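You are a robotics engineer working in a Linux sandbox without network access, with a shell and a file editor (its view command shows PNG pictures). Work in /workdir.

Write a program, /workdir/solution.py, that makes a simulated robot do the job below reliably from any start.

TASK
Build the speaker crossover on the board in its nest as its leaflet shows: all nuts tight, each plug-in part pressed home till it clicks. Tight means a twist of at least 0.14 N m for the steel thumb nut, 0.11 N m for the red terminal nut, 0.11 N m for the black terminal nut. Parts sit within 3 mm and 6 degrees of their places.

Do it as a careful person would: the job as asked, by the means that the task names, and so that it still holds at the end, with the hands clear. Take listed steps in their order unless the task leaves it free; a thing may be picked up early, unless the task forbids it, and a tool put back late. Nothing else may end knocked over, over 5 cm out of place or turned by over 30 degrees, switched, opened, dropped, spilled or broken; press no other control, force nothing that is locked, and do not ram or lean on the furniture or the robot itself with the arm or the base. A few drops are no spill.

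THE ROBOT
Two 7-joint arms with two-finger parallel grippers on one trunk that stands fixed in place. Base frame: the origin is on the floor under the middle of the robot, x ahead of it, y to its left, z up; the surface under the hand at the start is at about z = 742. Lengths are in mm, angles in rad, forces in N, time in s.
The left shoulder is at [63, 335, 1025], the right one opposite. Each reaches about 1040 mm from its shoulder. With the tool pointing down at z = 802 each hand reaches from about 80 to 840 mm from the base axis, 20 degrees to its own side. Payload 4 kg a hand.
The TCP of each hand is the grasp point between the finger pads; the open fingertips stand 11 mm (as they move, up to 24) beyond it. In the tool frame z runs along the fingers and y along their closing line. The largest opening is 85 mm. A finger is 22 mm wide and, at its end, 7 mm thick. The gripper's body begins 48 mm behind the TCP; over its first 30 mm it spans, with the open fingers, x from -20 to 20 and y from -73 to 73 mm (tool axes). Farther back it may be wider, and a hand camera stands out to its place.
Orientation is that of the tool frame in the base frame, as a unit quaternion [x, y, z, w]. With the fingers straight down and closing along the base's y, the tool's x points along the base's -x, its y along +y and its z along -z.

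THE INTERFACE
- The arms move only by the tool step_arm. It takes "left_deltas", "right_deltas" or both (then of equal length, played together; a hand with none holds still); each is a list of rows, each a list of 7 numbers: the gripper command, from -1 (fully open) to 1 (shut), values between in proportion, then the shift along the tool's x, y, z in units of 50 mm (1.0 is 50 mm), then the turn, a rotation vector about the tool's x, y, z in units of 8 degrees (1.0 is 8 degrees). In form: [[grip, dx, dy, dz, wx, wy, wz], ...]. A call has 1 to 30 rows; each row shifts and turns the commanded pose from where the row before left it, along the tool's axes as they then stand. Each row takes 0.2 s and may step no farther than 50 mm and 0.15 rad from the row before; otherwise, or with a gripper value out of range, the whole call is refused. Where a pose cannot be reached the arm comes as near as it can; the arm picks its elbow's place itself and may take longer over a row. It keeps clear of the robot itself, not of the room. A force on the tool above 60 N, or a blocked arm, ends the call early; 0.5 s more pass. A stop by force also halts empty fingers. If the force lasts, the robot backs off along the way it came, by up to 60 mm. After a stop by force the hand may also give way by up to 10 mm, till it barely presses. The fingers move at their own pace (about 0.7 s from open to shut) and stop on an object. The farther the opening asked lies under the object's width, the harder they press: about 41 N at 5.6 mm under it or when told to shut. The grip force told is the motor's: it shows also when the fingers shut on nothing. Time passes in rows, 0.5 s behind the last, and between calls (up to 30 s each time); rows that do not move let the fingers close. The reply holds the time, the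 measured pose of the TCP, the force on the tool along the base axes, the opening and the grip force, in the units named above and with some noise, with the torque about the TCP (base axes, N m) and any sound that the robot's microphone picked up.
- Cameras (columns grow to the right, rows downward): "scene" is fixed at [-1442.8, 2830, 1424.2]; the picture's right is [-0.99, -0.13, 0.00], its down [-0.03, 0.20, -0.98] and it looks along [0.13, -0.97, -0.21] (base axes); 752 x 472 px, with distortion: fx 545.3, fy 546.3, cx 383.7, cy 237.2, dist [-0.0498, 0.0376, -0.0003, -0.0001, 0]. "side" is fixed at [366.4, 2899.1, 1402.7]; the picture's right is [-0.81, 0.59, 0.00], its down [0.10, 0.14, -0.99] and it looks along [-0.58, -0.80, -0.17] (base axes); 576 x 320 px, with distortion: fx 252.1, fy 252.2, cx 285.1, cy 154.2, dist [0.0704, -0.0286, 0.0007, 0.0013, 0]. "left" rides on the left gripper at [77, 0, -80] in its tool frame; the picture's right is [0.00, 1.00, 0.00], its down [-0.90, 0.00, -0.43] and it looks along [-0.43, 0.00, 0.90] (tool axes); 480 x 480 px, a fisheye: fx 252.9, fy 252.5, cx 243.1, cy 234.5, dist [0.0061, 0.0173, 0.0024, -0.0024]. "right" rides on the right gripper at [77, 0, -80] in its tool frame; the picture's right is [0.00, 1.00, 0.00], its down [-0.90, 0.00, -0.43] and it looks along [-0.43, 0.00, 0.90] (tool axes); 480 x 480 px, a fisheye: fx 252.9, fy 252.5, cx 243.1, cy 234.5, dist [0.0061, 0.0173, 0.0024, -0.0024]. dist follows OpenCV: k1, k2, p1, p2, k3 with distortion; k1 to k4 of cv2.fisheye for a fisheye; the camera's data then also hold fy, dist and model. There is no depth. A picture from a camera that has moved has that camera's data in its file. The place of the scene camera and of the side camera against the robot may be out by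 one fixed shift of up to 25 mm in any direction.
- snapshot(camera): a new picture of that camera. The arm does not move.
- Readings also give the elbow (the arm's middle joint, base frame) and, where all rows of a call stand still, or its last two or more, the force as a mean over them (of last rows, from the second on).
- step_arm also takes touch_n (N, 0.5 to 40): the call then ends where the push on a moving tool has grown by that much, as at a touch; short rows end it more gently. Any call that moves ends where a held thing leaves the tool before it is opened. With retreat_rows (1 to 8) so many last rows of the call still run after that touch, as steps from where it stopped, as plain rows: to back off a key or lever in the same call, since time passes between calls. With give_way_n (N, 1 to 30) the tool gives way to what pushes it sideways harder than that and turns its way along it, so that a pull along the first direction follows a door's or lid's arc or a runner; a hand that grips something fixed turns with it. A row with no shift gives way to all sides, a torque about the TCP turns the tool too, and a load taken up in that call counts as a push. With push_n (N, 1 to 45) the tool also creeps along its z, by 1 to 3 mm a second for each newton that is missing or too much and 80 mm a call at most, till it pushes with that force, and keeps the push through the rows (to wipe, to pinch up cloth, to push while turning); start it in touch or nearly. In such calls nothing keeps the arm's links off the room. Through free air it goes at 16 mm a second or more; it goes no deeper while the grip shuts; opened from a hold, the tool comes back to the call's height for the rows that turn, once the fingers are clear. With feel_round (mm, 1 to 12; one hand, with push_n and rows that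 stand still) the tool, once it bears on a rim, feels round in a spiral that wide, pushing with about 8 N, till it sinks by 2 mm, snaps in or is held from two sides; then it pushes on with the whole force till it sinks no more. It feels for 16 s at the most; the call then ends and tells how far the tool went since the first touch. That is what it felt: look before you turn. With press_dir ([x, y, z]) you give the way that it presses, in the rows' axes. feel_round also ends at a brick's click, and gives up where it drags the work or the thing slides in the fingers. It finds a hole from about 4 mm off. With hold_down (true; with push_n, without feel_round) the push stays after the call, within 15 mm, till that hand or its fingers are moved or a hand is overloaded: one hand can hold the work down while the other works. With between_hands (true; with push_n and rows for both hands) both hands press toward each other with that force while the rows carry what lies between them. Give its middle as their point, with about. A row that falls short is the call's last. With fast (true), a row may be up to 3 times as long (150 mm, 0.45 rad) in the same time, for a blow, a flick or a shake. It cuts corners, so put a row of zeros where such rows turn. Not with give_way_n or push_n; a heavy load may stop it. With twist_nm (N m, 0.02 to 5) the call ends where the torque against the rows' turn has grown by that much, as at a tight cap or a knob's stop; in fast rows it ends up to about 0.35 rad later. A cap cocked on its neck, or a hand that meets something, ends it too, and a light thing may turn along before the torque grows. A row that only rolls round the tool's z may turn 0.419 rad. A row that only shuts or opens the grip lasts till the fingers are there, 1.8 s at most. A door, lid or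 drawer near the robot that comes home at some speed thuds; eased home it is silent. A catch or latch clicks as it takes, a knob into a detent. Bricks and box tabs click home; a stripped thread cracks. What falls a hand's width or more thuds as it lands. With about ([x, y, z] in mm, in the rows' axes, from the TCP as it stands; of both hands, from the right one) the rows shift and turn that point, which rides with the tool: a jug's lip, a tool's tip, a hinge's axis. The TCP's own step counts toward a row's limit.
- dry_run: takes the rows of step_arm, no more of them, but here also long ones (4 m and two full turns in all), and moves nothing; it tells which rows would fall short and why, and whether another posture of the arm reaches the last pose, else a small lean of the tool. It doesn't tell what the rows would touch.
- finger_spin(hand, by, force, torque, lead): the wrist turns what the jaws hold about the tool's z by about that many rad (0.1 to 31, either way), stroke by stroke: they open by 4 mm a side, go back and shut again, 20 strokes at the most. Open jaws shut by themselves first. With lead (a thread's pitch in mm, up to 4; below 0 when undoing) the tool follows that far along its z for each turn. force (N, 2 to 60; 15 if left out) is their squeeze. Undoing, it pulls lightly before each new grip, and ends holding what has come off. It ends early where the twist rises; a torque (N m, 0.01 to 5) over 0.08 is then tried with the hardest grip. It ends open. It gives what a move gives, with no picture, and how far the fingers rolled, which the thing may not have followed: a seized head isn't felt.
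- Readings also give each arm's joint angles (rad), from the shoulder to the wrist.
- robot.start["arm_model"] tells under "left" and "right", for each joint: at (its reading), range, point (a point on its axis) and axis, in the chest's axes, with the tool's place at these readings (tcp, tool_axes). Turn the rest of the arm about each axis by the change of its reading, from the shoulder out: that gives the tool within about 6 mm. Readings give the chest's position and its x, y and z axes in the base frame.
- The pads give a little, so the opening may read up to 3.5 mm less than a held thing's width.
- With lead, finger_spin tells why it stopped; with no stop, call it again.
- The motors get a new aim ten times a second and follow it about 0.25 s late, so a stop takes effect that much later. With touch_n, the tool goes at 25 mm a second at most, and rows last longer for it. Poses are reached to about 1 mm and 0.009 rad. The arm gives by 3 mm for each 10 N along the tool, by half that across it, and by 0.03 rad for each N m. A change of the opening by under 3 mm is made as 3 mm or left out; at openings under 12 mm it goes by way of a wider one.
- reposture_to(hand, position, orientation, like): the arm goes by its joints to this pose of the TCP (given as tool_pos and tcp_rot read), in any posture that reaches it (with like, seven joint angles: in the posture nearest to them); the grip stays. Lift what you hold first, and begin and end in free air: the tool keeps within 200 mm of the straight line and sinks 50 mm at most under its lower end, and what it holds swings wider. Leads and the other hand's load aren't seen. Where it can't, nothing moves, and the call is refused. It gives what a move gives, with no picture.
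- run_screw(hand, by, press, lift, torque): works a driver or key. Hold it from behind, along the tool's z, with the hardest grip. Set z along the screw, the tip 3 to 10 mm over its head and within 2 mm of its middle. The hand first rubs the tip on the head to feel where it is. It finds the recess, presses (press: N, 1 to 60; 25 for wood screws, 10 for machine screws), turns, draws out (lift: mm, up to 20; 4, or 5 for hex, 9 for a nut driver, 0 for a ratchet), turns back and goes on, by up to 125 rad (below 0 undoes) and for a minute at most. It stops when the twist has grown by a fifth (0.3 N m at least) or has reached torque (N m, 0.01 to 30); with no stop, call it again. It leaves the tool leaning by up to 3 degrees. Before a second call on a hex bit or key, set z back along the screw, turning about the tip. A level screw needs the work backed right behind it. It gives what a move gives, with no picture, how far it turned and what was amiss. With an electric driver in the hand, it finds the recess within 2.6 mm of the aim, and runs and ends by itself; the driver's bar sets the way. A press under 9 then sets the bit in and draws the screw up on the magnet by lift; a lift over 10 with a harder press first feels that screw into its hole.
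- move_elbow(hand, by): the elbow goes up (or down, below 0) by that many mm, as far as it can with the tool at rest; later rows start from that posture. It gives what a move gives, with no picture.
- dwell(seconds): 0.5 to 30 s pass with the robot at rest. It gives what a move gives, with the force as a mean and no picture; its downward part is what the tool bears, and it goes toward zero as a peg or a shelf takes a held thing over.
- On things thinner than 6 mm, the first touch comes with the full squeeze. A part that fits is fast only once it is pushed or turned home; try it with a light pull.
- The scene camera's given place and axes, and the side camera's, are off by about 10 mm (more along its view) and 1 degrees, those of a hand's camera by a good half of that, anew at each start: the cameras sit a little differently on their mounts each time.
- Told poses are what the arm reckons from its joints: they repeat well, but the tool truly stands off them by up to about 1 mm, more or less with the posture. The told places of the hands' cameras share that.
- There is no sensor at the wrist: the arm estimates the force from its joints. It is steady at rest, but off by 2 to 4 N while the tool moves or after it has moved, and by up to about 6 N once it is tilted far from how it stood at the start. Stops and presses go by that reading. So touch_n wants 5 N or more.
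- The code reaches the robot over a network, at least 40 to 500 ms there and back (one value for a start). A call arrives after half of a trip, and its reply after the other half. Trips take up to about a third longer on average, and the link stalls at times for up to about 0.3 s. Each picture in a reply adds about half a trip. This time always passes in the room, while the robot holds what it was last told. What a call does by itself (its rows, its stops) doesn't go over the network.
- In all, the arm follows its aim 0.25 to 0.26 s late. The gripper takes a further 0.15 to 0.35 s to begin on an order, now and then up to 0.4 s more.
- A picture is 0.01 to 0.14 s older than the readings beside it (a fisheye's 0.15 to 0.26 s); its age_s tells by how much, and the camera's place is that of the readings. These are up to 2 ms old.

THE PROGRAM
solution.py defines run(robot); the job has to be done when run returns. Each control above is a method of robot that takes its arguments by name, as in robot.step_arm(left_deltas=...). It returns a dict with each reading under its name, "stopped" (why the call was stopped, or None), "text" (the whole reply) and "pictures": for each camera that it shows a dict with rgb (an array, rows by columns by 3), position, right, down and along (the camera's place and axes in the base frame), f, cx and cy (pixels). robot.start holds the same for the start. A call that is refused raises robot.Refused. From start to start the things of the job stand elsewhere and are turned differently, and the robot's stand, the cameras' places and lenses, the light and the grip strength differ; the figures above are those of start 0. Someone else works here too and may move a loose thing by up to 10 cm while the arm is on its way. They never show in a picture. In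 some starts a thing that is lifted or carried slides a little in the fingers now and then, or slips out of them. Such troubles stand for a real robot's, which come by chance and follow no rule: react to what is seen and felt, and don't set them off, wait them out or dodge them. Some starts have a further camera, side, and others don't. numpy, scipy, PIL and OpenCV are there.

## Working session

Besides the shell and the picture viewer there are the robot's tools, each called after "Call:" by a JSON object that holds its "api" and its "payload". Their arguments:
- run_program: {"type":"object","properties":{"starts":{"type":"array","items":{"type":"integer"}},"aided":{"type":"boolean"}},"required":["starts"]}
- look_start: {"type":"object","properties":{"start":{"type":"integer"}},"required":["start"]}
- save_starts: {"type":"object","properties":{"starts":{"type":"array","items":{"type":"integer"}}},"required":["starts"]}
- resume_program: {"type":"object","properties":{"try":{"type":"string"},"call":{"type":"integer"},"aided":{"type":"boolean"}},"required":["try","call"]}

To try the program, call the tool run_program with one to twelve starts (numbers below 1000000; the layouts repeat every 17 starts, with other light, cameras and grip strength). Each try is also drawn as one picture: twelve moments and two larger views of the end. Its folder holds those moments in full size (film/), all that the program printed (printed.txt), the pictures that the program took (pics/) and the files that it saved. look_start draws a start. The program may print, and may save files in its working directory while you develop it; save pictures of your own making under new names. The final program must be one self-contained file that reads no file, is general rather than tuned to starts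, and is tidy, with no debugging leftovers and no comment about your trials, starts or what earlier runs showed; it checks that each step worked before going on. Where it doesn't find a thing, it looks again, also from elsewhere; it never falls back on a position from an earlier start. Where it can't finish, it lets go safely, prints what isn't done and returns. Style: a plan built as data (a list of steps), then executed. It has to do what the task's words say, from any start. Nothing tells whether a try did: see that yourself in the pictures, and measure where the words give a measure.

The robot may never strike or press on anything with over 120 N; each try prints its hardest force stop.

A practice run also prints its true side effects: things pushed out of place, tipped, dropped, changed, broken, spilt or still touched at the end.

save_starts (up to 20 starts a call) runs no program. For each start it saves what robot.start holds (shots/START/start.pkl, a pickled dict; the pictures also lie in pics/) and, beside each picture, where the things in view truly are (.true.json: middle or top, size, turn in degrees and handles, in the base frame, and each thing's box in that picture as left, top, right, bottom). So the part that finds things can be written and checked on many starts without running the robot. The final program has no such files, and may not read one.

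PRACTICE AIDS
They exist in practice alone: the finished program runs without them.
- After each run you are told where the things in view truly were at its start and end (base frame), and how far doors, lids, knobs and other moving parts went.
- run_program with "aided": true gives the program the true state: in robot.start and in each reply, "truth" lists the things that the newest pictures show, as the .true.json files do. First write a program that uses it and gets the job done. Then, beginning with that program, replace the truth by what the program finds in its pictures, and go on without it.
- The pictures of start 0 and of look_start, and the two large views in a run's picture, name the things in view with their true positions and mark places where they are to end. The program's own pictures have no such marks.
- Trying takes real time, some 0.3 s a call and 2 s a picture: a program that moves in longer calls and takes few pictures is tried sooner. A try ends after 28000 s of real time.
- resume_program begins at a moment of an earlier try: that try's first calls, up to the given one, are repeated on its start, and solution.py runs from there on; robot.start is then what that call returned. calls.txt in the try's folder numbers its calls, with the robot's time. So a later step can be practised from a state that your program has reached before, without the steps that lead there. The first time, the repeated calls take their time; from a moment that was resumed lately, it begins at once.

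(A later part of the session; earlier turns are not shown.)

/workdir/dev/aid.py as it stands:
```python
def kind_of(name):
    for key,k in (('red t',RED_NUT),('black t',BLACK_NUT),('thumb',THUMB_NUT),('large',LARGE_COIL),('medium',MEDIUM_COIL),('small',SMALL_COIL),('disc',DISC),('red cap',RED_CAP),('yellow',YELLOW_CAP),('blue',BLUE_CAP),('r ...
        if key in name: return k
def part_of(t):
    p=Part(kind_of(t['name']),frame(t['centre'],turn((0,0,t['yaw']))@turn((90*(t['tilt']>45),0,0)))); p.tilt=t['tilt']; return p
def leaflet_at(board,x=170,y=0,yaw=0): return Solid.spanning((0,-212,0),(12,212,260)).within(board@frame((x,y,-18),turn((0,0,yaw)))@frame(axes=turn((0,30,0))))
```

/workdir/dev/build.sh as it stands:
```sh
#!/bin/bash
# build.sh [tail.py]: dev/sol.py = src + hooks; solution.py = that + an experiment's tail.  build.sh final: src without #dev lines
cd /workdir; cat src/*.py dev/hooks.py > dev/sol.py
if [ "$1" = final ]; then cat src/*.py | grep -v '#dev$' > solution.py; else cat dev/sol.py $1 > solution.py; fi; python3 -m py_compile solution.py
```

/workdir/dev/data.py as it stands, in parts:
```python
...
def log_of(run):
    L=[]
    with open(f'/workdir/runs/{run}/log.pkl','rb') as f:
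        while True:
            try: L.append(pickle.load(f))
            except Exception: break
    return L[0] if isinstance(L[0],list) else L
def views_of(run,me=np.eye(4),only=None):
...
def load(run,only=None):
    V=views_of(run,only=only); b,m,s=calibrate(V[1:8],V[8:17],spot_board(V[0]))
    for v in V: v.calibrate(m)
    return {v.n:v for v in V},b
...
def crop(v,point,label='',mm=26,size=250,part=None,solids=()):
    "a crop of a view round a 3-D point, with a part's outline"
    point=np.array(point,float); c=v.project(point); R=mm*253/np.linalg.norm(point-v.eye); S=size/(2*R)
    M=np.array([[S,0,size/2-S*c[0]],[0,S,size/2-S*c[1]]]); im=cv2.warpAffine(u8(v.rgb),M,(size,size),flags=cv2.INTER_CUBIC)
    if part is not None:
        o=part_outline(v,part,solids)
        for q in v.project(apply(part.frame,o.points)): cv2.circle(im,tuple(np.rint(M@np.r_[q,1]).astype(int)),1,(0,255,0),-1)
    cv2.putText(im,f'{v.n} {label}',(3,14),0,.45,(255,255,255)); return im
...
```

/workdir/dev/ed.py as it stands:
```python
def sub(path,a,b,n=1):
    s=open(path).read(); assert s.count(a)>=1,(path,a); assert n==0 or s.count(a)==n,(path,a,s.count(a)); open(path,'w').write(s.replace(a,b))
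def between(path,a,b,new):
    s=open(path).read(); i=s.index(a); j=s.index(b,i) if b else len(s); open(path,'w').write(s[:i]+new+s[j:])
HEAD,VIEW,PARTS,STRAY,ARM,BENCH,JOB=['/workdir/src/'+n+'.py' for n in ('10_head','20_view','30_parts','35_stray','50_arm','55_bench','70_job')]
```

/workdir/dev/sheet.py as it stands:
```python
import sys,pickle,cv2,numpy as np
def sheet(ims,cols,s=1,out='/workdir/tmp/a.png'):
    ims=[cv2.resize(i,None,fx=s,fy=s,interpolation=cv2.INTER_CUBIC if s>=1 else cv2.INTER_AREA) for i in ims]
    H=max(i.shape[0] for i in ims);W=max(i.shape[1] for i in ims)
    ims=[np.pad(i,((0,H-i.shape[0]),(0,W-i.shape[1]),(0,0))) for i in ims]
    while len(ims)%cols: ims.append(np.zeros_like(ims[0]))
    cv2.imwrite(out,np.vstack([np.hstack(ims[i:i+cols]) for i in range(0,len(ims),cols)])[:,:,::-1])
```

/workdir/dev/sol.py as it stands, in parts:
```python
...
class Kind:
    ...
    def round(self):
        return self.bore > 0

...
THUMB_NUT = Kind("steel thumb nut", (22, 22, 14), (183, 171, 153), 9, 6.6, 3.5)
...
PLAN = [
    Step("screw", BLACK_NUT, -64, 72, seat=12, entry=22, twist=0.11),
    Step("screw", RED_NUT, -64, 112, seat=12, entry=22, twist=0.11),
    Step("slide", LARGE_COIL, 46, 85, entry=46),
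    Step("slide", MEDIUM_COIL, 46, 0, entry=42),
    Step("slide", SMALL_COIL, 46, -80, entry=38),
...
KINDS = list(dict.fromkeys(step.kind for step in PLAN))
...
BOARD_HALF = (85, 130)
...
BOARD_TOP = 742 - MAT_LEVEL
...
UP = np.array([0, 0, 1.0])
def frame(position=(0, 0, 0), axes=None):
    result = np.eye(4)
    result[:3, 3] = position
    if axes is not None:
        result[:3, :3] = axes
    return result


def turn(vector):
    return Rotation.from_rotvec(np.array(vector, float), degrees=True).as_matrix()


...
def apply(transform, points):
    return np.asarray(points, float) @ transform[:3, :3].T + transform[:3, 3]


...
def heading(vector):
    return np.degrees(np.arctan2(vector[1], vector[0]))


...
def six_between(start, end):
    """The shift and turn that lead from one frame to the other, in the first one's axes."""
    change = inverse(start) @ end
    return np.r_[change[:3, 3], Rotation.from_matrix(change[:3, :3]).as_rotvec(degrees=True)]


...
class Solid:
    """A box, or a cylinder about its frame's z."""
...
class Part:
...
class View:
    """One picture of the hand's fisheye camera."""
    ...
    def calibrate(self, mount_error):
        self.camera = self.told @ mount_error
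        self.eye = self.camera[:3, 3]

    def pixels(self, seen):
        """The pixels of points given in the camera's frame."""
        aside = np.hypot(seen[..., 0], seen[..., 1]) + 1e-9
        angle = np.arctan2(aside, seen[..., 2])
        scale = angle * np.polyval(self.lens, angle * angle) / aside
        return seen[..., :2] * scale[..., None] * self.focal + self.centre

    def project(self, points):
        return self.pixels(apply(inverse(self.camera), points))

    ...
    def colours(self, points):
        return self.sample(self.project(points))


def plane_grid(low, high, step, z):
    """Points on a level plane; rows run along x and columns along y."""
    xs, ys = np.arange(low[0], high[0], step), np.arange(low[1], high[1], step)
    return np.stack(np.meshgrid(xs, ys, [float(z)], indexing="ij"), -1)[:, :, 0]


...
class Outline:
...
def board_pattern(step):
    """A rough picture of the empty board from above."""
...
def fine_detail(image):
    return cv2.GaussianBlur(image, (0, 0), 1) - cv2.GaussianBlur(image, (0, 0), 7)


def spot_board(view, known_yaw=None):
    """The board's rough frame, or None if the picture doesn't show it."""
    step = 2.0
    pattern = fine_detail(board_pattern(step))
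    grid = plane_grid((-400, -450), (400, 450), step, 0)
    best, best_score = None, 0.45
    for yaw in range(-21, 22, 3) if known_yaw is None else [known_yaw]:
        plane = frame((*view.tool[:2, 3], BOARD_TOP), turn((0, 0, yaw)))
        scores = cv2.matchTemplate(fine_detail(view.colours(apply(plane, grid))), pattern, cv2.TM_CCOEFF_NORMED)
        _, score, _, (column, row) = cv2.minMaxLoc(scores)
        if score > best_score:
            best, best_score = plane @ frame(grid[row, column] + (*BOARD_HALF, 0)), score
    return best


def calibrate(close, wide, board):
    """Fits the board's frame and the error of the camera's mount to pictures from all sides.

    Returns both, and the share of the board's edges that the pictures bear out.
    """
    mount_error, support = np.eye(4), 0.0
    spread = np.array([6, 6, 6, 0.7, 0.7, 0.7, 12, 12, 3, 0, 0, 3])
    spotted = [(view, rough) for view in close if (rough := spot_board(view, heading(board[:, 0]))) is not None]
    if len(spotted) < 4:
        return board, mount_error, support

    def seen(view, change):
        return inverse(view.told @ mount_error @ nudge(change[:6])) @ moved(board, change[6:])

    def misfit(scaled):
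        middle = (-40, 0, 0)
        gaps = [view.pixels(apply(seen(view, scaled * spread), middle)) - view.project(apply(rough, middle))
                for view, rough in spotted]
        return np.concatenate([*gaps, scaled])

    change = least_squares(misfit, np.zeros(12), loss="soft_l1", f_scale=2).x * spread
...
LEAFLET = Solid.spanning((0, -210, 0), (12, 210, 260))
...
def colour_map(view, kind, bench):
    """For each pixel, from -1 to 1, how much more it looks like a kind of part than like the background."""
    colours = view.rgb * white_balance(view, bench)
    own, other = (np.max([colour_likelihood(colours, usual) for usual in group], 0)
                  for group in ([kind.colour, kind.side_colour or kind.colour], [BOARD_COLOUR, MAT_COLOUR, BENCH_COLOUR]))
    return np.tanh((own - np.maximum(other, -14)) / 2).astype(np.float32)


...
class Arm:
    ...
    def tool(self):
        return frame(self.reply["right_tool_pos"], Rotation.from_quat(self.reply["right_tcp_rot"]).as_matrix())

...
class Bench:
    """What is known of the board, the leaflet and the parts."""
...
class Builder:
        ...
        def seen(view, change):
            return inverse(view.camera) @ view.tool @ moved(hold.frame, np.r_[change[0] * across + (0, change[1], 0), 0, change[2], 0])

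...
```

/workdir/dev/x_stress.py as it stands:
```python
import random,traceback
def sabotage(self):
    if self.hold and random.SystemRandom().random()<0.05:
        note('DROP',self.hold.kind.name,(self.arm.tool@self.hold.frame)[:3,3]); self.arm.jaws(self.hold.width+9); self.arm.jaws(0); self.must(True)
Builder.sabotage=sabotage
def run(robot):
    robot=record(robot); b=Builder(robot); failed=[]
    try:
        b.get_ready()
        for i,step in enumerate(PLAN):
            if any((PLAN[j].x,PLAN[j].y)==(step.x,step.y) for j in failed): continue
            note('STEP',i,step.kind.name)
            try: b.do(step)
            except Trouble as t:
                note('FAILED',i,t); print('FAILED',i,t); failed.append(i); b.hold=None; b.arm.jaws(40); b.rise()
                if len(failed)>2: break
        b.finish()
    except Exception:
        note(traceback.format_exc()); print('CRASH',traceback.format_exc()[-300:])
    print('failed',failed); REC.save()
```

View /workdir/tmp/a.png

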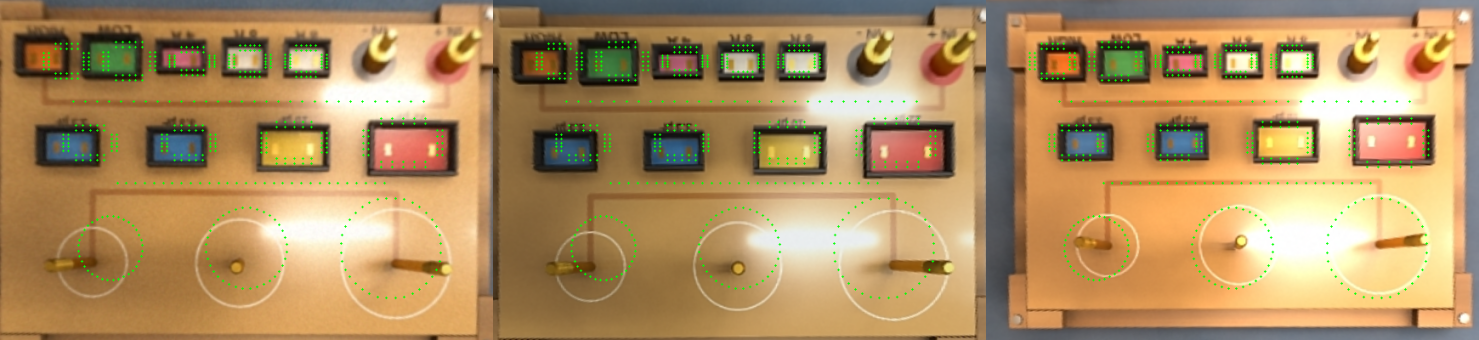

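```bash
cd /workdir; python3 - <<'E'
exec(open('dev/ed.py').read())
between(VIEW,'def spot_board(','def calibrate(close','''def spot_board(view, yaws=range(-21, 22, 3)):
    """The board's rough frame, or None if the picture doesn't show it.

    The view is left with its camera shifted along its axis so that the board has the right size.
    """
    step = 2.0
    pattern = fine_detail(board_pattern(step))
    grid = plane_grid((-400, -450), (400, 450), step, 0)
    matches = []
    for yaw, shift in itertools.product(yaws, range(-32, 33, 8)):
        view.calibrate(frame(shift * UP))
        plane = frame((*view.tool[:2, 3], BOARD_TOP), turn((0, 0, yaw)))
        scores = cv2.matchTemplate(fine_detail(view.colours(apply(plane, grid))), pattern, cv2.TM_CCOEFF_NORMED)
        _, score, _, (column, row) = cv2.minMaxLoc(scores)
        matches.append((score, shift, plane @ frame(grid[row, column] + (*BOARD_HALF, 0))))
    score, shift, board = max(matches, key=lambda match: match[0])
    view.calibrate(frame(shift * UP))
    view.score = score  #dev
    return board if score > 0.4 else None


''')
sub(VIEW,'spread = np.array([6, 6, 6, 0.7,','spread = np.array([6, 6, 14, 0.7,')
sub(VIEW,'spot_board(view, heading(board[:, 0]))','spot_board(view, [heading(board[:, 0])])')
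sub(VIEW,'''        middle = (-40, 0, 0)
        gaps = [view.pixels(apply(seen(view, scaled * spread), middle)) - view.project(apply(rough, middle))
                for view, rough in spotted]
        return np.concatenate([*gaps, scaled])
''','''        marks = [(-40, -50, 0), (-40, 50, 0)]
        gaps = [view.pixels(apply(seen(view, scaled * spread), marks)) - view.project(apply(rough, marks))
                for view, rough in spotted]
        return np.r_[np.ravel(gaps), scaled]
''')
E
dev/build.sh dev/x_stress.py; cat > tmp/v6.py <<'E'
import sys;sys.path.insert(0,'/workdir/dev')
from data import *
import os
R=sorted(os.path.basename(p) for g in sys.argv[1:] for p in glob.glob('/workdir/runs/'+g))
for run in R:
    V=views_of(run,only=[]); t=time.time(); b0=spot_board(V[0]); b,m,s=calibrate(V[1:8],V[8:17],b0)
    print(run[4:],b0[:2,3].round(),b[:3,3].round(1),six_between(np.eye(4),m).round(1),round(s,2),round(V[0].score,2),round(min(v.score for v in V[1:8]),2),round(time.time()-t),flush=True)
E
python3 tmp/v6.py '013_*' > tmp/o1.txt & python3 tmp/v6.py '012_*' '011_*' > tmp/o2.txt; wait; cat tmp/o1.txt; cut -d']' -f3- tmp/o2.txt
```

```text
start534 [ 627. -483.] [ 619.8 -486.7  759.8] [-4.4 -3.4 -7.4  0.   0.2 -0.1] 0.9 0.73 0.63 12
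start535 [ 573. -437.] [ 570.2 -435.5  759.9] [-0.5 -2.7 -3.2 -0.3  0.4  0.4] 0.95 0.71 0.6 8
start536 [ 570. -432.] [ 569.2 -435.2  760.3] [-2.2 -0.  16.2  0.2 -0.1 -0.4] 0.94 0.69 0.54 7
start537 [ 573. -434.] [ 570.2 -434.8  760.1] [-2.  -1.8  7.7  0.1  0.4 -0.3] 0.94 0.67 0.55 9
start538 [ 565. -435.] [ 569.8 -434.6  759.9] [  0.2   3.4 -11.3  -0.    0.1  -0.1] 0.94 0.7 0.61 9
start539 [ 572. -488.] [ 569.9 -485.6  759.7] [ 5.3 -1.1  4.2 -0.4 -0.7  0.3] 0.93 0.7 0.51 9
start540 [ 621. -484.] [ 620.7 -484.5  759.9] [-0.  -0.5 16.4 -0.4 -0.3  0. ] 0.94 0.71 0.55 8
start541 [ 569. -439.] [ 569.7 -434.9  760.2] [ 2.5  2.3 -6.4  0.2  0.3  0.4] 0.94 0.73 0.6 9
start542 [ 567. -485.] [ 569.9 -484.2  760.4] [ 0.6  1.7  2.1 -0.1  0.2 -0.5] 0.95 0.69 0.56 8
start543 [ 580. -442.] [ 570.6 -434.8  760.4] [ 5.  -5.5  4.2 -0.2  0.5 -0.1] 0.95 0.69 0.54 9
start544 [ 569. -434.] [ 569.6 -434.3  760.6] [ 1.   0.7  0.4 -0.1  0.1 -0.5] 0.94 0.72 0.58 10
start545 [ 578. -430.] [ 570.2 -434.3  759.9] [-3.7 -4.8  3.3 -0.1 -0.1  0.1] 0.9 0.68 0.61 9
 [ 1.2  3.9 10.1  0.7 -0.   0.3] 0.95 0.67 0.54 8
 [ 0.4  0.6  0.1 -0.1  0.3  0.2] 0.94 0.66 0.54 8
 [-0.   1.7  8.4 -0.2 -0.1 -0.8] 0.94 0.66 0.53 7
 [ 4.4  1.  -1.8 -0.1  0.5 -1.2] 0.94 0.65 0.53 8
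 [ 4.9 -5.9 -3.  -0.3  0.  -0.3] 0.9 0.68 0.57 9
 [-2.6 -0.6 -4.2 -0.4 -0.4 -0.4] 0.96 0.7 0.61 8
 [ 3.6  1.7 -6.4 -0.3  0.   0.1] 0.95 0.69 0.59 8
 [-0.7 -5.7 -5.5 -0.5  0.   0.6] 0.96 0.71 0.63 8
 [-0.  -1.8 -4.5 -0.3  0.1 -0.3] 0.94 0.68 0.59 7
 [-5.3  0.1 -4.1 -0.6  0.3  0.2] 0.92 0.68 0.61 8
 [ 3.2  1.6  6.9  0.2 -0.1  0.2] 0.95 0.69 0.53 8
 [ 3.1 -1.5 -5.4 -0.1  0.3  0.2] 0.93 0.71 0.59 8
 [ 1.5  1.2 -3.6 -0.4 -0.2  0.3] 0.93 0.68 0.57 7
 [ 4.9 -2.7 -7.1 -0.4  0.3  0.4] 0.94 0.72 0.59 8
 [-0.3 -4.3 -3.2  0.1 -0.  -0.5] 0.92 0.69 0.62 7
 [ 3.8 -0.2 -3.2  0.2 -0.2  0. ] 0.95 0.68 0.59 7
 [  6.5   1.9 -18.    0.4   0.4  -0.2] 0.95 0.7 0.61 8
 [ 3.1 -3.9 -7.6  0.3 -0.5  0.4] 0.9 0.67 0.58 7
 [-0.5 -1.9  3.   0.4 -0.3  0.4] 0.93 0.7 0.6 7
 [ 1.6 -3.   3.6 -0.4  0.4  0.2] 0.93 0.7 0.51 7
 [  4.9   0.6 -11.9   0.2   0.4  -0.2] 0.95 0.73 0.63 7
 [-4.7 -0.5  0.8 -0.1  0.8  0.5] 0.93 0.68 0.56 6
 [-0.1  6.   2.1 -0.2  0.   0.5] 0.96 0.68 0.52 6
 [ 3.1 -0.5  0.8  0.4  0.   0.6] 0.93 0.7 0.54 6
```

```bash
cd /workdir; cat > tmp/insp.py <<'E'
import re,sys,glob,numpy as np
np.set_printoptions(precision=2,suppress=True,linewidth=170)
rows=[]
for f in sorted(glob.glob(f'/workdir/runs/{sys.argv[1]}_*/trace.txt')):
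    n=0
    for l in open(f):
        if l[0]=='#': n=int(l.split()[0][1:])
        m=re.match(r'\s+inspected ([A-Za-z ]+) \[(.*?)\] <.*?\[(.*?)\] top=\[(.*?)\].*> (-?[0-9.]+) \[(.*?)\](?: ERR \[(.*?)\] tilt (\S+))?',l)
        if m:
            A=lambda s: np.array(s.split(),float) if s else np.full(3,np.nan)
            rows.append((f[-13:-10],n,m[1],A(m[2]),A(m[3]),A(m[4]),float(m[5]),A(m[6]),A(m[7]),float(m[8] or 'nan')))
good=[r for r in rows if np.linalg.norm(r[8])<3]; bad=[r for r in rows if np.linalg.norm(r[8])>=3]; unk=[r for r in rows if np.isnan(r[8][0])]
print(len(good),len(bad),len(unk))
print('good merits',np.sort([r[6] for r in good])[:25]); print('good err',np.percentile([np.linalg.norm(r[8]) for r in good],[50,90,100]))
print('bad merits',np.sort([r[6] for r in bad])[-25:]); print('unk merits',np.sort([r[6] for r in unk]))
seen=set()
for r in rows:
    t=np.degrees(np.arccos(r[5][2])); e=np.linalg.norm(r[8])
    tiltbad=e<3 and min(abs(t-r[9]),abs(180-t-r[9]) if 'coil' in r[2] or 'disc' in r[2] else 99)>8
    if (e<3 and r[6]<0.85) or (e>=3 and (r[6]>0.62 or e<12)) or tiltbad:
        k=(r[0],r[2],tuple((r[4]/8).round()))
        if k not in seen: seen.add(k); print(r[0],r[1],r[2][:12],r[4].round(),'tilt',round(t),r[9],'merit',r[6],r[7],'err',r[8],'TILT'*int(tiltbad))
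E
python3 tmp/insp.py 013
```

```text
124 212 28
good merits [0.46 0.59 0.6  0.62 0.64 0.65 0.66 0.69 0.7  0.73 0.73 0.75 0.75 0.76 0.76 0.79 0.79 0.8  0.8  0.8  0.81 0.81 0.82 0.82 0.83]
good err [0.87 2.04 2.82]
bad merits [0.47 0.47 0.48 0.48 0.48 0.49 0.49 0.49 0.6  0.63 0.65 0.67 0.68 0.7  0.73 0.73 0.75 0.77 0.78 0.94 0.94 0.95 0.97 1.02 1.04]
unk merits [0.26 0.3  0.34 0.62 0.66 0.72 0.72 0.75 0.77 0.88 0.89 0.89 0.9  0.92 0.93 0.95 0.96 0.97 0.99 1.   1.   1.   1.03 1.04 1.07 1.07 1.09 1.1 ]
534 637 steel thumb  [ 650. -246.  745.] tilt 0 180.0 merit 0.7 [0.56 0.67 0.15 0.  ] err [ 0.6 -2.1 -3.8] 
534 996 steel thumb  [ 584. -377.  770.] tilt 158 159.0 merit 0.6 [0.42 0.6  0.03 0.  ] err [ 0.4 -1.9  0.1] 
534 2896 yellow capac [ 414. -610.  753.] tilt 180 180.0 merit 0.68 [0.56 0.56 0.59 0.  ] err [ 2.5  2.4 -0.1] 
534 2957 yellow capac [ 411. -613.  753.] tilt 180 180.0 merit 0.65 [0.41 0.62 0.15 0.  ] err [9.  9.8 0.2] 
534 3017 yellow capac [ 389. -520.  756.] tilt 89 90.0 merit 0.75 [0.48 0.63 0.6  0.  ] err [ 2.   0.9 -0. ] 
534 3066 yellow capac [ 470. -430.  753.] tilt 0 0.0 merit 0.83 [0.52 0.73 0.5  0.  ] err [-0.6 -1.3 -0.2] 
534 3730 white resist [ 383. -653.  746.] tilt 90 90.0 merit 0.69 [0.69 0.59 0.53 0.  ] err [-1.  -1.4  0.1] 
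534 3799 white resist [ 411. -628.  746.] tilt 91 90.0 merit 0.82 [0.52 0.69 0.66 0.  ] err [-1.1 -1.7  0.4] 
534 3975 white resist [ 421. -618.  749.] tilt 90 90.0 merit 0.81 [0.56 0.74 0.36 0.  ] err [-1.2 -2.2  0.3] 
534 4183 white resist [ 388. -683.  746.] tilt 91 90.0 merit 0.81 [0.61 0.67 0.7  0.  ] err [-1.5 -1.2  0.2] 
535 3530 white resist [ 373. -697.  746.] tilt 91 90.0 merit 0.84 [0.6  0.71 0.66 0.  ] err [ 0.8  0.  -0.1] 
537 362 small coil [ 544. -584.  759.] tilt 32 32.0 merit 0.83 [0.51 0.8  0.88 2.99] err [ 0.1  0.3 -0.2] 
537 714 blue capacit [ 402. -450.  747.] tilt 90 90.0 merit 0.73 [0.59 0.62 0.57 0.  ] err [ 1.3 -1.5 -0.3] 
537 1067 blue capacit [ 552. -414.  774.] tilt 16 16.0 merit 0.84 [0.46 0.77 0.37 0.  ] err [ 0.5 -0.2  0.2] 
537 2304 white resist [ 384. -645.  746.] tilt 90 0.0 merit 0.95 [0.56 0.82 0.66 0.  ] err [-122.1 -212.2  -31. ] 
537 2349 white resist [ 412. -662.  746.] tilt 90 0.0 merit 1.02 [0.75 0.89 0.64 0.  ] err [ -94.3 -228.5  -30.9] 
537 2394 white resist [ 418. -669.  746.] tilt 90 0.0 merit 0.97 [0.7  0.82 0.76 0.  ] err [ -87.5 -236.4  -30.9] 
538 824 blue capacit [ 335. -717.  751.] tilt 0 0.0 merit 0.76 [0.52 0.69 0.37 0.  ] err [-0.2  1.3  0.2] 
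538 926 blue capacit [ 347. -710.  750.] tilt 0 0.0 merit 0.46 [0.37 0.45 0.04 0.  ] err [-0.4 -0.  -0.6] 
538 1077 blue capacit [ 345. -716.  751.] tilt 0 0.0 merit 0.7 [0.52 0.66 0.25 0.  ] err [ 0.   2.8 -0. ] 
538 1133 blue capacit [ 528. -336.  773.] tilt 23 25.0 merit 0.84 [0.56 0.78 0.26 0.  ] err [-0.1  0.3  0.2] 
538 1231 yellow capac [ 414. -658.  755.] tilt 57 90.0 merit 0.94 [0.55 0.79 0.79 0.  ] err [-1.4 -1.2  5.8] 
538 1306 yellow capac [ 409. -675.  753.] tilt 0 0.0 merit 0.83 [0.58 0.68 0.75 0.  ] err [ 0.1  2.1 -0.1] 
539 1484 white resist [ 369. -674.  753.] tilt 133 90.0 merit 0.22 [ 0.24  0.26 -0.18  0.04] err [ 4.3 -2.7  7. ] 
539 1500 white resist [ 372. -675.  752.] tilt 71 90.0 merit 0.33 [0.39 0.25 0.43 0.  ] err [ 7.2 -3.8  6.1] 
541 519 steel thumb  [ 600. -140.  749.] tilt 0 0.0 merit 0.82 [0.54 0.81 0.08 0.  ] err [-0.   0.5  0.3] 
541 925 red capacito [ 390. -562.  751.] tilt 91 90.0 merit 0.79 [0.77 0.65 0.73 0.  ] err [ 1.1  2.6 -0. ] 
542 868 yellow capac [ 389. -663.  753.] tilt 0 0.0 merit 0.75 [0.5  0.68 0.36 0.  ] err [ 8.3 10.9  0.3] 
542 904 yellow capac [ 380. -673.  753.] tilt 0 0.0 merit 0.73 [0.48 0.65 0.37 0.  ] err [ 6.4 10.   0.3] 
542 940 yellow capac [ 374. -683.  753.] tilt 0 0.0 merit 0.78 [0.45 0.68 0.51 0.  ] err [3.6 7.4 0.4] 
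542 976 yellow capac [ 370. -689.  753.] tilt 0 0.0 merit 0.77 [0.51 0.66 0.58 0.  ] err [1.9 5.8 0.4] 
543 142 black termin [ 394. -633.  750.] tilt 91 90.0 merit 0.83 [0.5  0.7  0.66 0.  ] err [0.6 0.2 0.4] 
544 535 steel thumb  [ 332. -276.  747.] tilt 180 180.0 merit 0.73 [0.5  0.67 0.33 0.  ] err [-0.5  0.8  0.3] 
544 663 steel thumb  [ 296. -270.  747.] tilt 0 0.0 merit 0.84 [0.5  0.82 0.09 0.  ] err [-0.6  0.4  0.4] 
544 1601 white resist [ 422. -565.  746.] tilt 91 0.0 merit 0.94 [0.67 0.9  0.19 0.  ] err [ -84.1 -133.4  -30.5] 
545 440 clamp disc [ 640. -171.  746.] tilt 0 0.0 merit 0.76 [ 0.52  0.79 -0.16  0.  ] err [0.2 0.2 0. ] 
545 616 steel thumb  [ 556. -192.  749.] tilt 0 0.0 merit 0.8 [0.54 0.77 0.16 0.  ] err [-0.5  0.8 -0.1] 
545 748 steel thumb  [ 643. -134.  749.] tilt 0 0.0 merit 0.8 [0.56 0.74 0.3  0.  ] err [ 0.   0.8 -0. ] 
545 1280 blue capacit [ 531. -351.  774.] tilt 11 14.0 merit 0.8 [0.44 0.76 0.21 0.  ] err [-0.1  0.9  0. ] 
545 1356 yellow capac [ 394. -532.  753.] tilt 0 0.0 merit 0.63 [0.45 0.53 0.55 0.  ] err [7.7 7.6 0. ] 
545 2203 white resist [ 443. -598.  748.] tilt 87 90.0 merit 1.04 [0.68 0.88 0.83 0.  ] err [ 55.9 -19.5   1.5] 
545 2598 white resist [ 415. -637.  753.] tilt 89 90.0 merit 0.41 [0.41 0.35 0.28 0.  ] err [4.  1.1 4.4] 
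```

```bash
cd /workdir; cat > tmp/v7.py <<'E'
import sys;sys.path.insert(0,'/workdir/dev')
from data import *
run,key,a,b=sys.argv[1],sys.argv[2],int(sys.argv[3]),int(sys.argv[4]); near=np.array(sys.argv[5:7],float)
L=log_of(run); t=0; last=None
for n in range(a,b):
    t=L[n][2].get('time',t)
    T=[x for x in L[n][2].get('truth') or [] if key in x['name']]
    if T and L[n][0]=='snapshot':
        x=min(T,key=lambda x:np.linalg.norm(np.array(x['centre'][:2])-near) if len(near) else 0); print(f"{n}:t{t:.0f} {np.array(x['centre']).round(1).tolist()} y{x['yaw']:.0f} t{x['tilt']:.0f}",end=' | ')
print()
E
python3 tmp/v7.py 013_start542 yellow 800 1060; python3 tmp/v7.py 013_start534 yellow 2850 3070; grep -n -E '^   (DROP|TROUBLE|lost|inspected|see |move)' runs/013_start542/trace.txt | grep yellow | cut -c1-200 | head -20
```

```text
802:t2101 [391.0, -665.0, 749.0] y137 t90 | 807:t2108 [391.0, -665.0, 749.0] y137 t90 | 811:t2115 [391.0, -665.0, 749.0] y137 t90 | 829:t2140 [389.0, -664.0, 753.0] y136 t0 | 834:t2147 [389.0, -664.0, 753.0] y136 t0 | 838:t2152 [389.0, -664.0, 753.0] y136 t0 | 843:t2164 [389.0, -664.0, 753.0] y136 t0 | 846:t2171 [389.0, -664.0, 753.0] y136 t0 | 849:t2178 [389.0, -664.0, 753.0] y136 t0 | 852:t2184 [389.0, -664.0, 753.0] y136 t0 | 856:t2194 [389.0, -664.0, 753.0] y136 t0 | 859:t2199 [389.0, -664.0, 753.0] y136 t0 | 862:t2204 [389.0, -664.0, 753.0] y136 t0 | 865:t2215 [381.0, -674.0, 753.0] y152 t0 | 868:t2227 [381.0, -674.0, 753.0] y152 t0 | 872:t2240 [381.0, -674.0, 753.0] y152 t0 | 879:t2256 [381.0, -674.0, 753.0] y152 t0 | 882:t2262 [381.0, -674.0, 753.0] y152 t0 | 885:t2269 [381.0, -674.0, 753.0] y152 t0 | 888:t2276 [381.0, -674.0, 753.0] y152 t0 | 892:t2285 [381.0, -674.0, 753.0] y152 t0 | 895:t2290 [381.0, -674.0, 753.0] y152 t0 | 898:t2296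 [381.0, -674.0, 753.0] y152 t0 | 901:t2306 [374.0, -683.0, 753.0] y166 t0 | 904:t2318 [374.0, -683.0, 753.0] y166 t0 | 908:t2330 [374.0, -683.0, 753.0] y166 t0 | 915:t2346 [374.0, -683.0, 753.0] y166 t0 | 918:t2352 [374.0, -683.0, 753.0] y166 t0 | 921:t2359 [374.0, -683.0, 753.0] y166 t0 | 924:t2366 [374.0, -683.0, 753.0] y166 t0 | 928:t2375 [374.0, -683.0, 753.0] y166 t0 | 931:t2380 [374.0, -683.0, 753.0] y166 t0 | 934:t2386 [374.0, -683.0, 753.0] y166 t0 | 937:t2396 [370.0, -690.0, 753.0] y176 t0 | 940:t2408 [370.0, -690.0, 753.0] y176 t0 | 944:t2420 [370.0, -690.0, 753.0] y176 t0 | 951:t2434 [370.0, -690.0, 753.0] y176 t0 | 954:t2441 [370.0, -690.0, 753.0] y176 t0 | 957:t2448 [370.0, -690.0, 753.0] y176 t0 | 960:t2454 [370.0, -690.0, 753.0] y176 t0 | 964:t2464 [370.0, -690.0, 753.0] y176 t0 | 967:t2470 [370.0, -690.0, 753.0] y176 t0 | 970:t2475 [370.0, -690.0, 753.0] y176 t0 | 973:t2486 [368.0, -695.0, 753.0] y-176 t0 | 976:t2497 [368.0, -695.0, 753.0] y-176 t0 | 980:t2509 [368.0, -695.0, 753.0] y-176 t0 | 984:t2512 [368.0, -695.0, 753.0] y-176 t0 | 988:t2517 [368.0, -695.0, 753.0] y-176 t0 | 1005:t2537 [553.0, -457.0, 793.0] y-90 t1 | 1025:t2566 [554.0, -457.0, 773.0] y-90 t0 | 1030:t2579 [554.0, -457.0, 773.0] y-90 t0 | 1034:t2584 [554.0, -457.0, 773.0] y-90 t0 | 1055:t2627 [554.0, -457.0, 773.0] y-90 t0 | 1058:t2634 [554.0, -457.0, 773.0] y-90 t0 | 
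2855:t6932 [420.0, -604.0, 753.0] y-69 t180 | 2858:t6938 [420.0, -604.0, 753.0] y-69 t180 | 2861:t6946 [420.0, -604.0, 753.0] y-69 t180 | 2864:t6952 [420.0, -604.0, 753.0] y-69 t180 | 2868:t6962 [420.0, -604.0, 753.0] y-69 t180 | 2871:t6968 [420.0, -604.0, 753.0] y-69 t180 | 2874:t6973 [420.0, -604.0, 753.0] y-69 t180 | 2893:t7035 [412.0, -612.0, 753.0] y-50 t180 | 2896:t7048 [412.0, -612.0, 753.0] y-50 t180 | 2900:t7066 [412.0, -612.0, 753.0] y-50 t180 | 2904:t7074 [412.0, -612.0, 753.0] y-50 t180 | 2907:t7080 [412.0, -612.0, 753.0] y-50 t180 | 2910:t7086 [412.0, -612.0, 753.0] y-50 t180 | 2913:t7094 [412.0, -612.0, 753.0] y-50 t180 | 2917:t7104 [412.0, -612.0, 753.0] y-50 t180 | 2920:t7108 [412.0, -612.0, 753.0] y-50 t180 | 2923:t7111 [412.0, -612.0, 753.0] y-50 t180 | 2926:t7114 [412.0, -612.0, 753.0] y-50 t180 | 2929:t7118 [412.0, -612.0, 753.0] y-50 t180 | 2932:t7123 [412.0, -612.0, 753.0] y-50 t180 | 2935:t7126 [412.0, -612.0, 753.0] y-50 t180 | 2938:t7132 [412.0, -612.0, 753.0] y-50 t180 | 2941:t7136 [412.0, -612.0, 753.0] y-50 t180 | 2945:t7159 [412.0, -612.0, 753.0] y-50 t180 | 2948:t7164 [412.0, -612.0, 753.0] y-50 t180 | 2951:t7170 [412.0, -612.0, 753.0] y-50 t180 | 2954:t7181 [402.0, -623.0, 753.0] y-31 t180 | 2957:t7194 [402.0, -623.0, 753.0] y-31 t180 | 2961:t7210 [402.0, -623.0, 753.0] y-31 t180 | 2964:t7215 [402.0, -623.0, 753.0] y-31 t180 | 2967:t7220 [402.0, -623.0, 753.0] y-31 t180 | 2970:t7231 [390.0, -519.0, 756.0] y-98 t90 | 2973:t7244 [390.0, -519.0, 756.0] y-98 t90 | 2977:t7258 [390.0, -519.0, 756.0] y-98 t90 | 2980:t7262 [390.0, -519.0, 756.0] y-98 t90 | 2983:t7266 [390.0, -519.0, 756.0] y-98 t90 | 2986:t7272 [390.0, -519.0, 756.0] y-98 t90 | 2989:t7276 [390.0, -519.0, 756.0] y-98 t90 | 2992:t7280 [390.0, -519.0, 756.0] y-98 t90 | 2995:t7284 [390.0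, -519.0, 756.0] y-98 t90 | 2998:t7288 [390.0, -519.0, 756.0] y-98 t90 | 3001:t7291 [390.0, -519.0, 756.0] y-98 t90 | 3005:t7316 [390.0, -519.0, 756.0] y-98 t90 | 3008:t7320 [390.0, -519.0, 756.0] y-98 t90 | 3011:t7325 [390.0, -519.0, 756.0] y-98 t90 | 3014:t7336 [387.0, -521.0, 756.0] y-93 t90 | 3017:t7350 [387.0, -521.0, 756.0] y-93 t90 | 3021:t7368 [387.0, -521.0, 756.0] y-93 t90 | 3025:t7372 [387.0, -521.0, 756.0] y-93 t90 | 3029:t7377 [387.0, -521.0, 756.0] y-93 t90 | 3041:t7402 [471.0, -429.0, 753.0] y2 t0 | 3044:t7409 [471.0, -429.0, 753.0] y2 t0 | 3047:t7416 [471.0, -429.0, 753.0] y2 t0 | 3050:t7422 [471.0, -429.0, 753.0] y2 t0 | 3054:t7433 [471.0, -429.0, 753.0] y2 t0 | 3057:t7438 [471.0, -429.0, 753.0] y2 t0 | 3060:t7443 [471.0, -429.0, 753.0] y2 t0 | 3063:t7448 [471.0, -429.0, 753.0] y2 t0 | 3066:t7457 [471.0, -429.0, 753.0] y2 t0 | 
993:   move <yellow capacitor [ 497.5 -686.4  751.5] top=[0.69 0.72 0.  ] x=136 [1.4  0.61 0.83 0.78]> 32 [-0.69  0.76  0.    1.32 -0.    1.05 -1.65] [-0.8   0.58  0.    1.7  -0.    0.87 -1.54]
998:   see <yellow capacitor [ 497.6 -686.4  751.4] top=[0.69 0.72 0.  ] x=136 []> 0.81 [-0.09 -0.04  0.04  0.    0.05  0.  ] ERR [-0.4  0.6  0.4]
1003:   see <yellow capacitor [ 497.2 -686.4  751.5] top=[0.69 0.72 0.  ] x=136 []> 0.98 [ 0.29  0.01 -0.28  0.   -0.01 -0.  ] ERR [-0.8  0.6  0.5]
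1016:   see <yellow capacitor [ 390.9 -664.8  749.4] top=[0.7  0.71 0.  ] x=136 []> 0.86 [-0.55 -0.01 -0.01  0.17 -0.51  0.19] ERR [-0.1  0.2  0.4]
1018:   move <yellow capacitor [ 390.9 -664.8  749.4] top=[0.7  0.71 0.  ] x=136 []> 32 [-0.29  0.9   0.    1.54  0.8   1.34 -2.51] [-1.21  0.77  0.    1.58 -0.65  1.19 -0.76]
1023:   see <yellow capacitor [ 389.9 -665.1  749.4] top=[0.71 0.71 0.  ] x=135 []> 0.69 [ 0.47 -0.02 -0.97  0.   -0.71  0.  ] ERR [-1.1 -0.1  0.4]
1028:   see <yellow capacitor [ 390.6 -664.2  749.4] top=[0.69 0.72 0.  ] x=136 []> 0.98 [ 0.11 -0.02  1.2   0.    1.14  0.  ] ERR [-0.4  0.8  0.4]
1047:   see <yellow capacitor [ 389.5 -662.8  753.5] top=[ 0. -0.  1.] x=136 []> 1.0 [ 0.71 -0.94 -0.17 -0.06  0.25  0.32] ERR [0.5 1.2 0.5]
1049:   move <yellow capacitor [ 389.5 -662.8  753.5] top=[ 0. -0.  1.] x=136 []> 18 [-0.79  0.58  0.    1.7  -0.    0.86  0.02] None
1054:   see <yellow capacitor [ 389.5 -663.2  753.4] top=[ 0. -0.  1.] x=134 []> 0.9 [-0.2   0.29 -0.08 -0.    0.   -1.79] ERR [0.5 0.8 0.4]
1059:   see <yellow capacitor [ 388.8 -663.5  753.4] top=[ 0. -0.  1.] x=136 []> 0.64 [ 0.19  0.75 -0.01 -0.    0.    2.12] ERR [-0.2  0.5  0.4]
1092:   inspected yellow capacitor [ 389.22 -662.92  753.42] <yellow capacitor [ 389.3 -663.1  753.3] top=[-0.   -0.01  1.  ] x=136 []> 0.75 [0.5  0.68 0.36 0.  ] ERR [ 8.3 10.9  0.3] tilt 0
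1093:   move <yellow capacitor [ 389.3 -663.1  753.3] top=[-0.   -0.01  1.  ] x=136 []> 18 [-0.79  0.58  0.    1.7  -0.    0.86  0.02] None
1098:   see <yellow capacitor [ 386.2 -663.8  753.4] top=[ 0. -0.  1.] x=143 []> 0.31 [1.73 2.69 0.15 0.35 0.23 7.73] ERR [ 5.2 10.2  0.4]
1133:   inspected yellow capacitor [ 380.43 -673.01  753.43] <yellow capacitor [ 380.4 -673.   753.3] top=[-0.    0.01  1.  ] x=151 []> 0.73 [0.48 0.65 0.37 0.  ] ERR [ 6.4 10.   0.3] tilt 0
1134:   move <yellow capacitor [ 380.4 -673.   753.3] top=[-0.    0.01  1.  ] x=151 []> 18 [-0.82  0.58  0.    1.7  -0.    0.87  0.32] None
1139:   see <yellow capacitor [ 376.9 -671.3  753.4] top=[-0.  0.  1.] x=168 []> 0.38 [ 3.88  0.2   0.13 -0.4  -0.25 17.03] ERR [ 2.9 11.7  0.4]
1174:   inspected yellow capacitor [ 373.63 -682.34  753.41] <yellow capacitor [ 373.6 -682.6  753.4] top=[ 0. -0.  1.] x=-15 []> 0.78 [0.45 0.68 0.51 0.  ] ERR [3.6 7.4 0.4] tilt 0
1175:   move <yellow capacitor [ 373.6 -682.6  753.4] top=[ 0. -0.  1.] x=-15 []> 18 [-0.85  0.58  0.    1.69 -0.    0.87  0.59] None
1180:   see <yellow capacitor [ 370.9 -685.6  753.4] top=[ 0. -0.  1.] x=-20 []> 0.5 [-1.84 -3.63 -0.    0.01 -0.16 -5.22] ERR [0.9 4.4 0.4]
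```

```bash
cd /workdir; for s in 534 535 543; do echo == $s; awk '/STEP 10 /,/FAILED 10/' runs/013_start$s/trace.txt | grep -E '^   (DROP|TROUBLE|lost|inspected|search|MISSED|set on|mounted|spun)' | sed -E 's/steel thumb nut//g; s/ +/ /g' | cut -c1-170 | head -14; done
```

```text
== 534
 search 0 [ 561.64 -451.06 766.8 ] [0.36 0.35] [-114.26 -160.46 205.74 159.54]
 inspected [ 561.64 -451.06 766.8 ] < [ 553.4 -453. 766.8] top=[-0.72 -0.01 -0.69] x=-102 []> 0.21 [ 0.41 0.43 -0.11 3.91] ERR [-112.6 32. -30.2] tilt 0
 search 0 [ 561.6 -483.06 766.8 ] [0.36 0.35] [-114.26 -160.46 205.74 159.54]
 inspected [ 561.6 -483.06 766.8 ] < [ 557.2 -483.8 767.1] top=[-0.98 -0.04 0.19] x=-89 []> 0.24 [ 0.36 0.44 -0.14 3.46] ERR [-108.8 1.2 -29.9] tilt 0
 search 1 [ 649.39 -245.46 748.7 ] [0.96 0.96 0.96 0.96] [-375 -463 400 420]
 inspected [ 649.39 -245.46 748.7 ] < [ 649.6 -246.1 745.2] top=[-0.01 0.01 1. ] x=26 []> 0.7 [0.56 0.67 0.15 0. ] ERR [ 0.6 -2.1 -3.8] tilt 180
 search 1 [777.44 -93.92 750.8 ] [0.96 0.96 0.96 0.96] [-375 -463 400 420]
 inspected [777.44 -93.92 750.8 ] < [ 779.1 -106.4 758.2] top=[-0. -0.68 0.73] x=-8 []> 0.4 [0.3 0.26 0.74 0. ] ERR [130.1 137.6 9.2] tilt 180
 search 1 [689.46 -85.79 750.8 ] [0.96 0.96 0.96 0.96] [-375 -463 400 420]
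 inspected [689.46 -85.79 750.8 ] < [697.8 -88.7 761.2] top=[ 0.89 -0. 0.46] x=99 []> 0.36 [0.4 0.18 0.91 0. ] ERR [ 48.8 155.3 12.2] tilt 180
 search 1 [ 577.41 -113.62 750.8 ] [0.96 0.96 0.96 0.96] [-375 -463 400 420]
 inspected [ 577.41 -113.62 750.8 ] < [ 577.3 -106.7 749.5] top=[-0.68 0.11 0.73] x=-93 []> 0.36 [0.31 0.17 0.96 0. ] ERR [-71.7 137.3 0.5] tilt 180
 search 1 [ 648.81 -245.12 748.66] [0.96 0.96 0.96 0.96] [-375 -463 400 420]
 inspected [ 648.81 -245.12 748.66] < [ 649.4 -246. 745.5] top=[ 0. -0.01 1. ] x=-5 []> 0.73 [0.57 0.68 0.23 0. ] ERR [ 0.4 -2. -3.5] tilt 180
== 535
 search 0 [ 511.4 -399.83 766.88] [0.36 0.31] [-114.84 -160.29 205.16 159.71]
 inspected [ 511.4 -399.83 766.88] < [ 509.8 -399.3 767.3] top=[-0.66 -0.02 0.75] x=-62 []> 0.28 [ 0.4 0.47 -0.12 3.28] ERR [-106.2 35.7 -29.7] tilt 0
 search 0 [ 511.39 -431.83 766.88] [0.36 0.31] [-114.84 -160.29 205.16 159.71]
 inspected [ 511.39 -431.83 766.88] < [ 507.8 -435.4 765.9] top=[ 0.69 0.04 -0.72] x=87 []> 0.25 [ 0.42 0.52 -0.14 4.72] ERR [-108.2 -0.4 -31.1] tilt 0
 search 0 [719.27 -54.56 750.88] [0.96 0.96 0.96 0.96] [-375 -463 400 420]
 inspected [719.27 -54.56 750.88] < [712.2 -67.7 748.4] top=[-0. -0.71 0.71] x=-0 []> 0.27 [0.32 0.18 0.8 1.41] ERR [124.2 242.3 -18.6] tilt 0
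 search 0 [531.27 -66.54 750.88] [0.96 0.96 0.96 0.96] [-375 -463 400 420]
 inspected [531.27 -66.54 750.88] < [543. -56.4 762. ] top=[-0. 0.76 -0.65] x=-169 []> 0.4 [0.39 0.3 0.5 0. ] ERR [-45. 253.6 -5. ] tilt 0
 search 0 [607.27 -62.54 750.88] [0.96 0.96 0.96 0.96] [-375 -463 400 420]
 inspected [607.27 -62.54 750.88] < [619. -55.9 761.5] top=[-0. -0.73 0.68] x=-10 []> 0.49 [0.37 0.34 0.72 0. ] ERR [ 31. 254.1 -5.5] tilt 0
 search 0 [603.27 -62.54 750.88] [0.97 0.96 0.96 0.96] [-375 -463 400 420]
 inspected [603.27 -62.54 750.88] < [613.3 -55.7 761.5] top=[ 0. -0.73 0.69] x=-8 []> 0.48 [0.34 0.35 0.67 0. ] ERR [ 25.3 254.3 -5.5] tilt 0
 search 0 [531.27 -66.54 750.88] [0.97 0.96 0.96 0.96] [-375 -463 400 420]
 inspected [531.27 -66.54 750.88] < [546.2 -57.6 760.7] top=[ 0. -0.74 0.67] x=11 []> 0.39 [0.32 0.3 0.48 0. ] ERR [-41.8 252.4 -6.3] tilt 0
== 543
 search 0 [ 508.79 -430.77 767.38] [0.33 0.31] [-113.83 -160.01 206.17 159.99]
 inspected [ 508.79 -430.77 767.38] < [ 506.3 -431.9 766.6] top=[ 1. -0.01 -0.04] x=89 []> 0.23 [ 0.36 0.46 -0.15 3.87] ERR [-109.7 3.1 -30.4] tilt 0
 search 0 [ 508.81 -398.77 767.38] [0.33 0.31] [-113.83 -160.01 206.17 159.99]
 inspected [ 508.81 -398.77 767.38] < [ 504.7 -398.1 766.9] top=[-0.71 -0.02 -0.7 ] x=-91 []> 0.22 [ 0.41 0.47 -0.12 4.42] ERR [-111.3 36.9 -30.1] tilt 0
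 search 1 [ 485.65 -213.26 749.36] [0.96 0.96 0.96 0.96] [-375 -463 400 420]
 inspected [ 485.65 -213.26 749.36] < [ 485.6 -213.5 749.3] top=[0. 0.01 1. ] x=-139 []> 0.89 [0.55 0.84 0.25 0. ] ERR [0.6 0.5 0.3] tilt 0
 DROP [ 616.5 -514.29 830.27]
 TROUBLE the slipped out
 search 0 [531.79 -65.77 751.38] [0.96 0.96 0.96 0.96] [-375 -463 400 420]
 inspected [531.79 -65.77 751.38] < [540.9 -54.4 761.5] top=[-0. -0.71 0.71] x=-13 []> 0.33 [0.3 0.22 0.54 0. ] ERR [-75.1 295.6 -39.5] tilt 0
 search 0 [711.79 -53.85 751.38] [0.96 0.96 0.96 0.96] [-375 -463 400 420]
 inspected [711.79 -53.85 751.38] < [722. -67.2 747.4] top=[-0. 0.69 -0.73] x=164 []> 0.24 [0.25 0.21 0.82 2.77] ERR [106. 282.8 -53.6] tilt 0
 search 0 [683.79 -49.83 751.38] [0.96 0.96 0.96 0.96] [-375 -463 400 420]
 inspected [683.79 -49.83 751.38] < [672.1 -41.9 765.2] top=[ 0.7 -0.03 -0.72] x=82 []> 0.37 [0.27 0.19 0.9 0. ] ERR [ 56.1 308.1 -35.8] tilt 0
```

```bash
cd /workdir; cat >> dev/data.py <<'E'
def records(run):
    "the (call, what, kind, args, bench) records of searches and inspections"
    out=[]; K={k.name:k for k in KINDS}
    with open(f'/workdir/runs/{run}/bench.pkl','rb') as f:
        while True:
            try: n,what,kind,args,b,lf,loose,done=pickle.load(f)
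            except EOFError: break
            bench=Bench(b); bench.leaflet=Solid(lf,LEAFLET.half); bench.loose=[Part(K[k],fr) for k,fr in loose]; bench.done=[PLAN[i] for i in done]
            out.append((n,what,K[kind],args,bench))
    return out
import functools,os
@functools.cache
def _run(run):
    L=log_of(run); f=f'/workdir/runs/{run}/cal.pkl'
    if not os.path.exists(f):
        V=views_of(run,only=[]); pickle.dump(calibrate(V[1:8],V[8:17],spot_board(V[0])),open(f,'wb'))
    pics=sorted(glob.glob(f'/workdir/runs/{run}/pics/*_right.png'),key=lambda p:int(p.split('/')[-1].split('_')[0]))[1:]
    S=[n for n,l in enumerate(L) if l[0]=='snapshot']
    return {n:(L[n][2],L[n-1][2].get('right_width',85),p) for n,p in zip(S,pics)},pickle.load(open(f,'rb'))[1]
def view_at(run,n):
    D,m=_run(run); r,w,f=D[n]; v=View({**r['pictures']['right'],'rgb':cv2.imread(f)[:,:,::-1]},w,m); v.n=n; v.truth=r.get('truth'); return v
def last_views(run,n,k): return [view_at(run,i) for i in [i for i in _run(run)[0] if i<=n][-k:]]
E
cat > tmp/v8.py <<'E'
import sys;sys.path.insert(0,'/workdir/dev')
from data import *
ims=[]
for run,p,n0 in (('013_start534',(574,-386,767),1000),('013_start535',(589,-310,767),0),('013_start543',(616,-515,799),0)):
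    R=[r for r in records(run) if r[1]=='search' and r[2] is THUMB_NUT and np.ptp(r[3][3][::2])<400 and r[0]>n0 and len(r[4].done)>=9]
    r=R[-1]; print(run,r[0],r[3]); k=[i for i,x in enumerate(R) if (x[3][3]==r[3][3]).all()][0]; r=R[k]; print(r[0])
    for v in last_views(run,r[0],4): ims.append(crop(v,p,mm=40,size=220))
    for v in last_views(run,r[0],4)[:2]:
        c=colour_map(v,THUMB_NUT,r[4]); v.rgb=np.dstack([c*127+127]*3); ims.append(crop(v,p,mm=40,size=220))
sheet(ims,6)
E
python3 tmp/v8.py
```

```text
013_start534 2318 (0, array([ 555.74, -480.05,  766.8 ]), array([0.57, 0.27, 0.27]), array([-188.12,  -49.46,  131.88,  270.54]))
1012
013_start535 2119 (0, array([ 511.39, -431.83,  766.88]), array([0.37, 0.36]), array([-114.84, -160.29,  205.16,  159.71]))
702
013_start543 623 (0, array([ 508.81, -398.77,  767.38]), array([0.33, 0.31]), array([-113.83, -160.01,  206.17,  159.99]))
607
```

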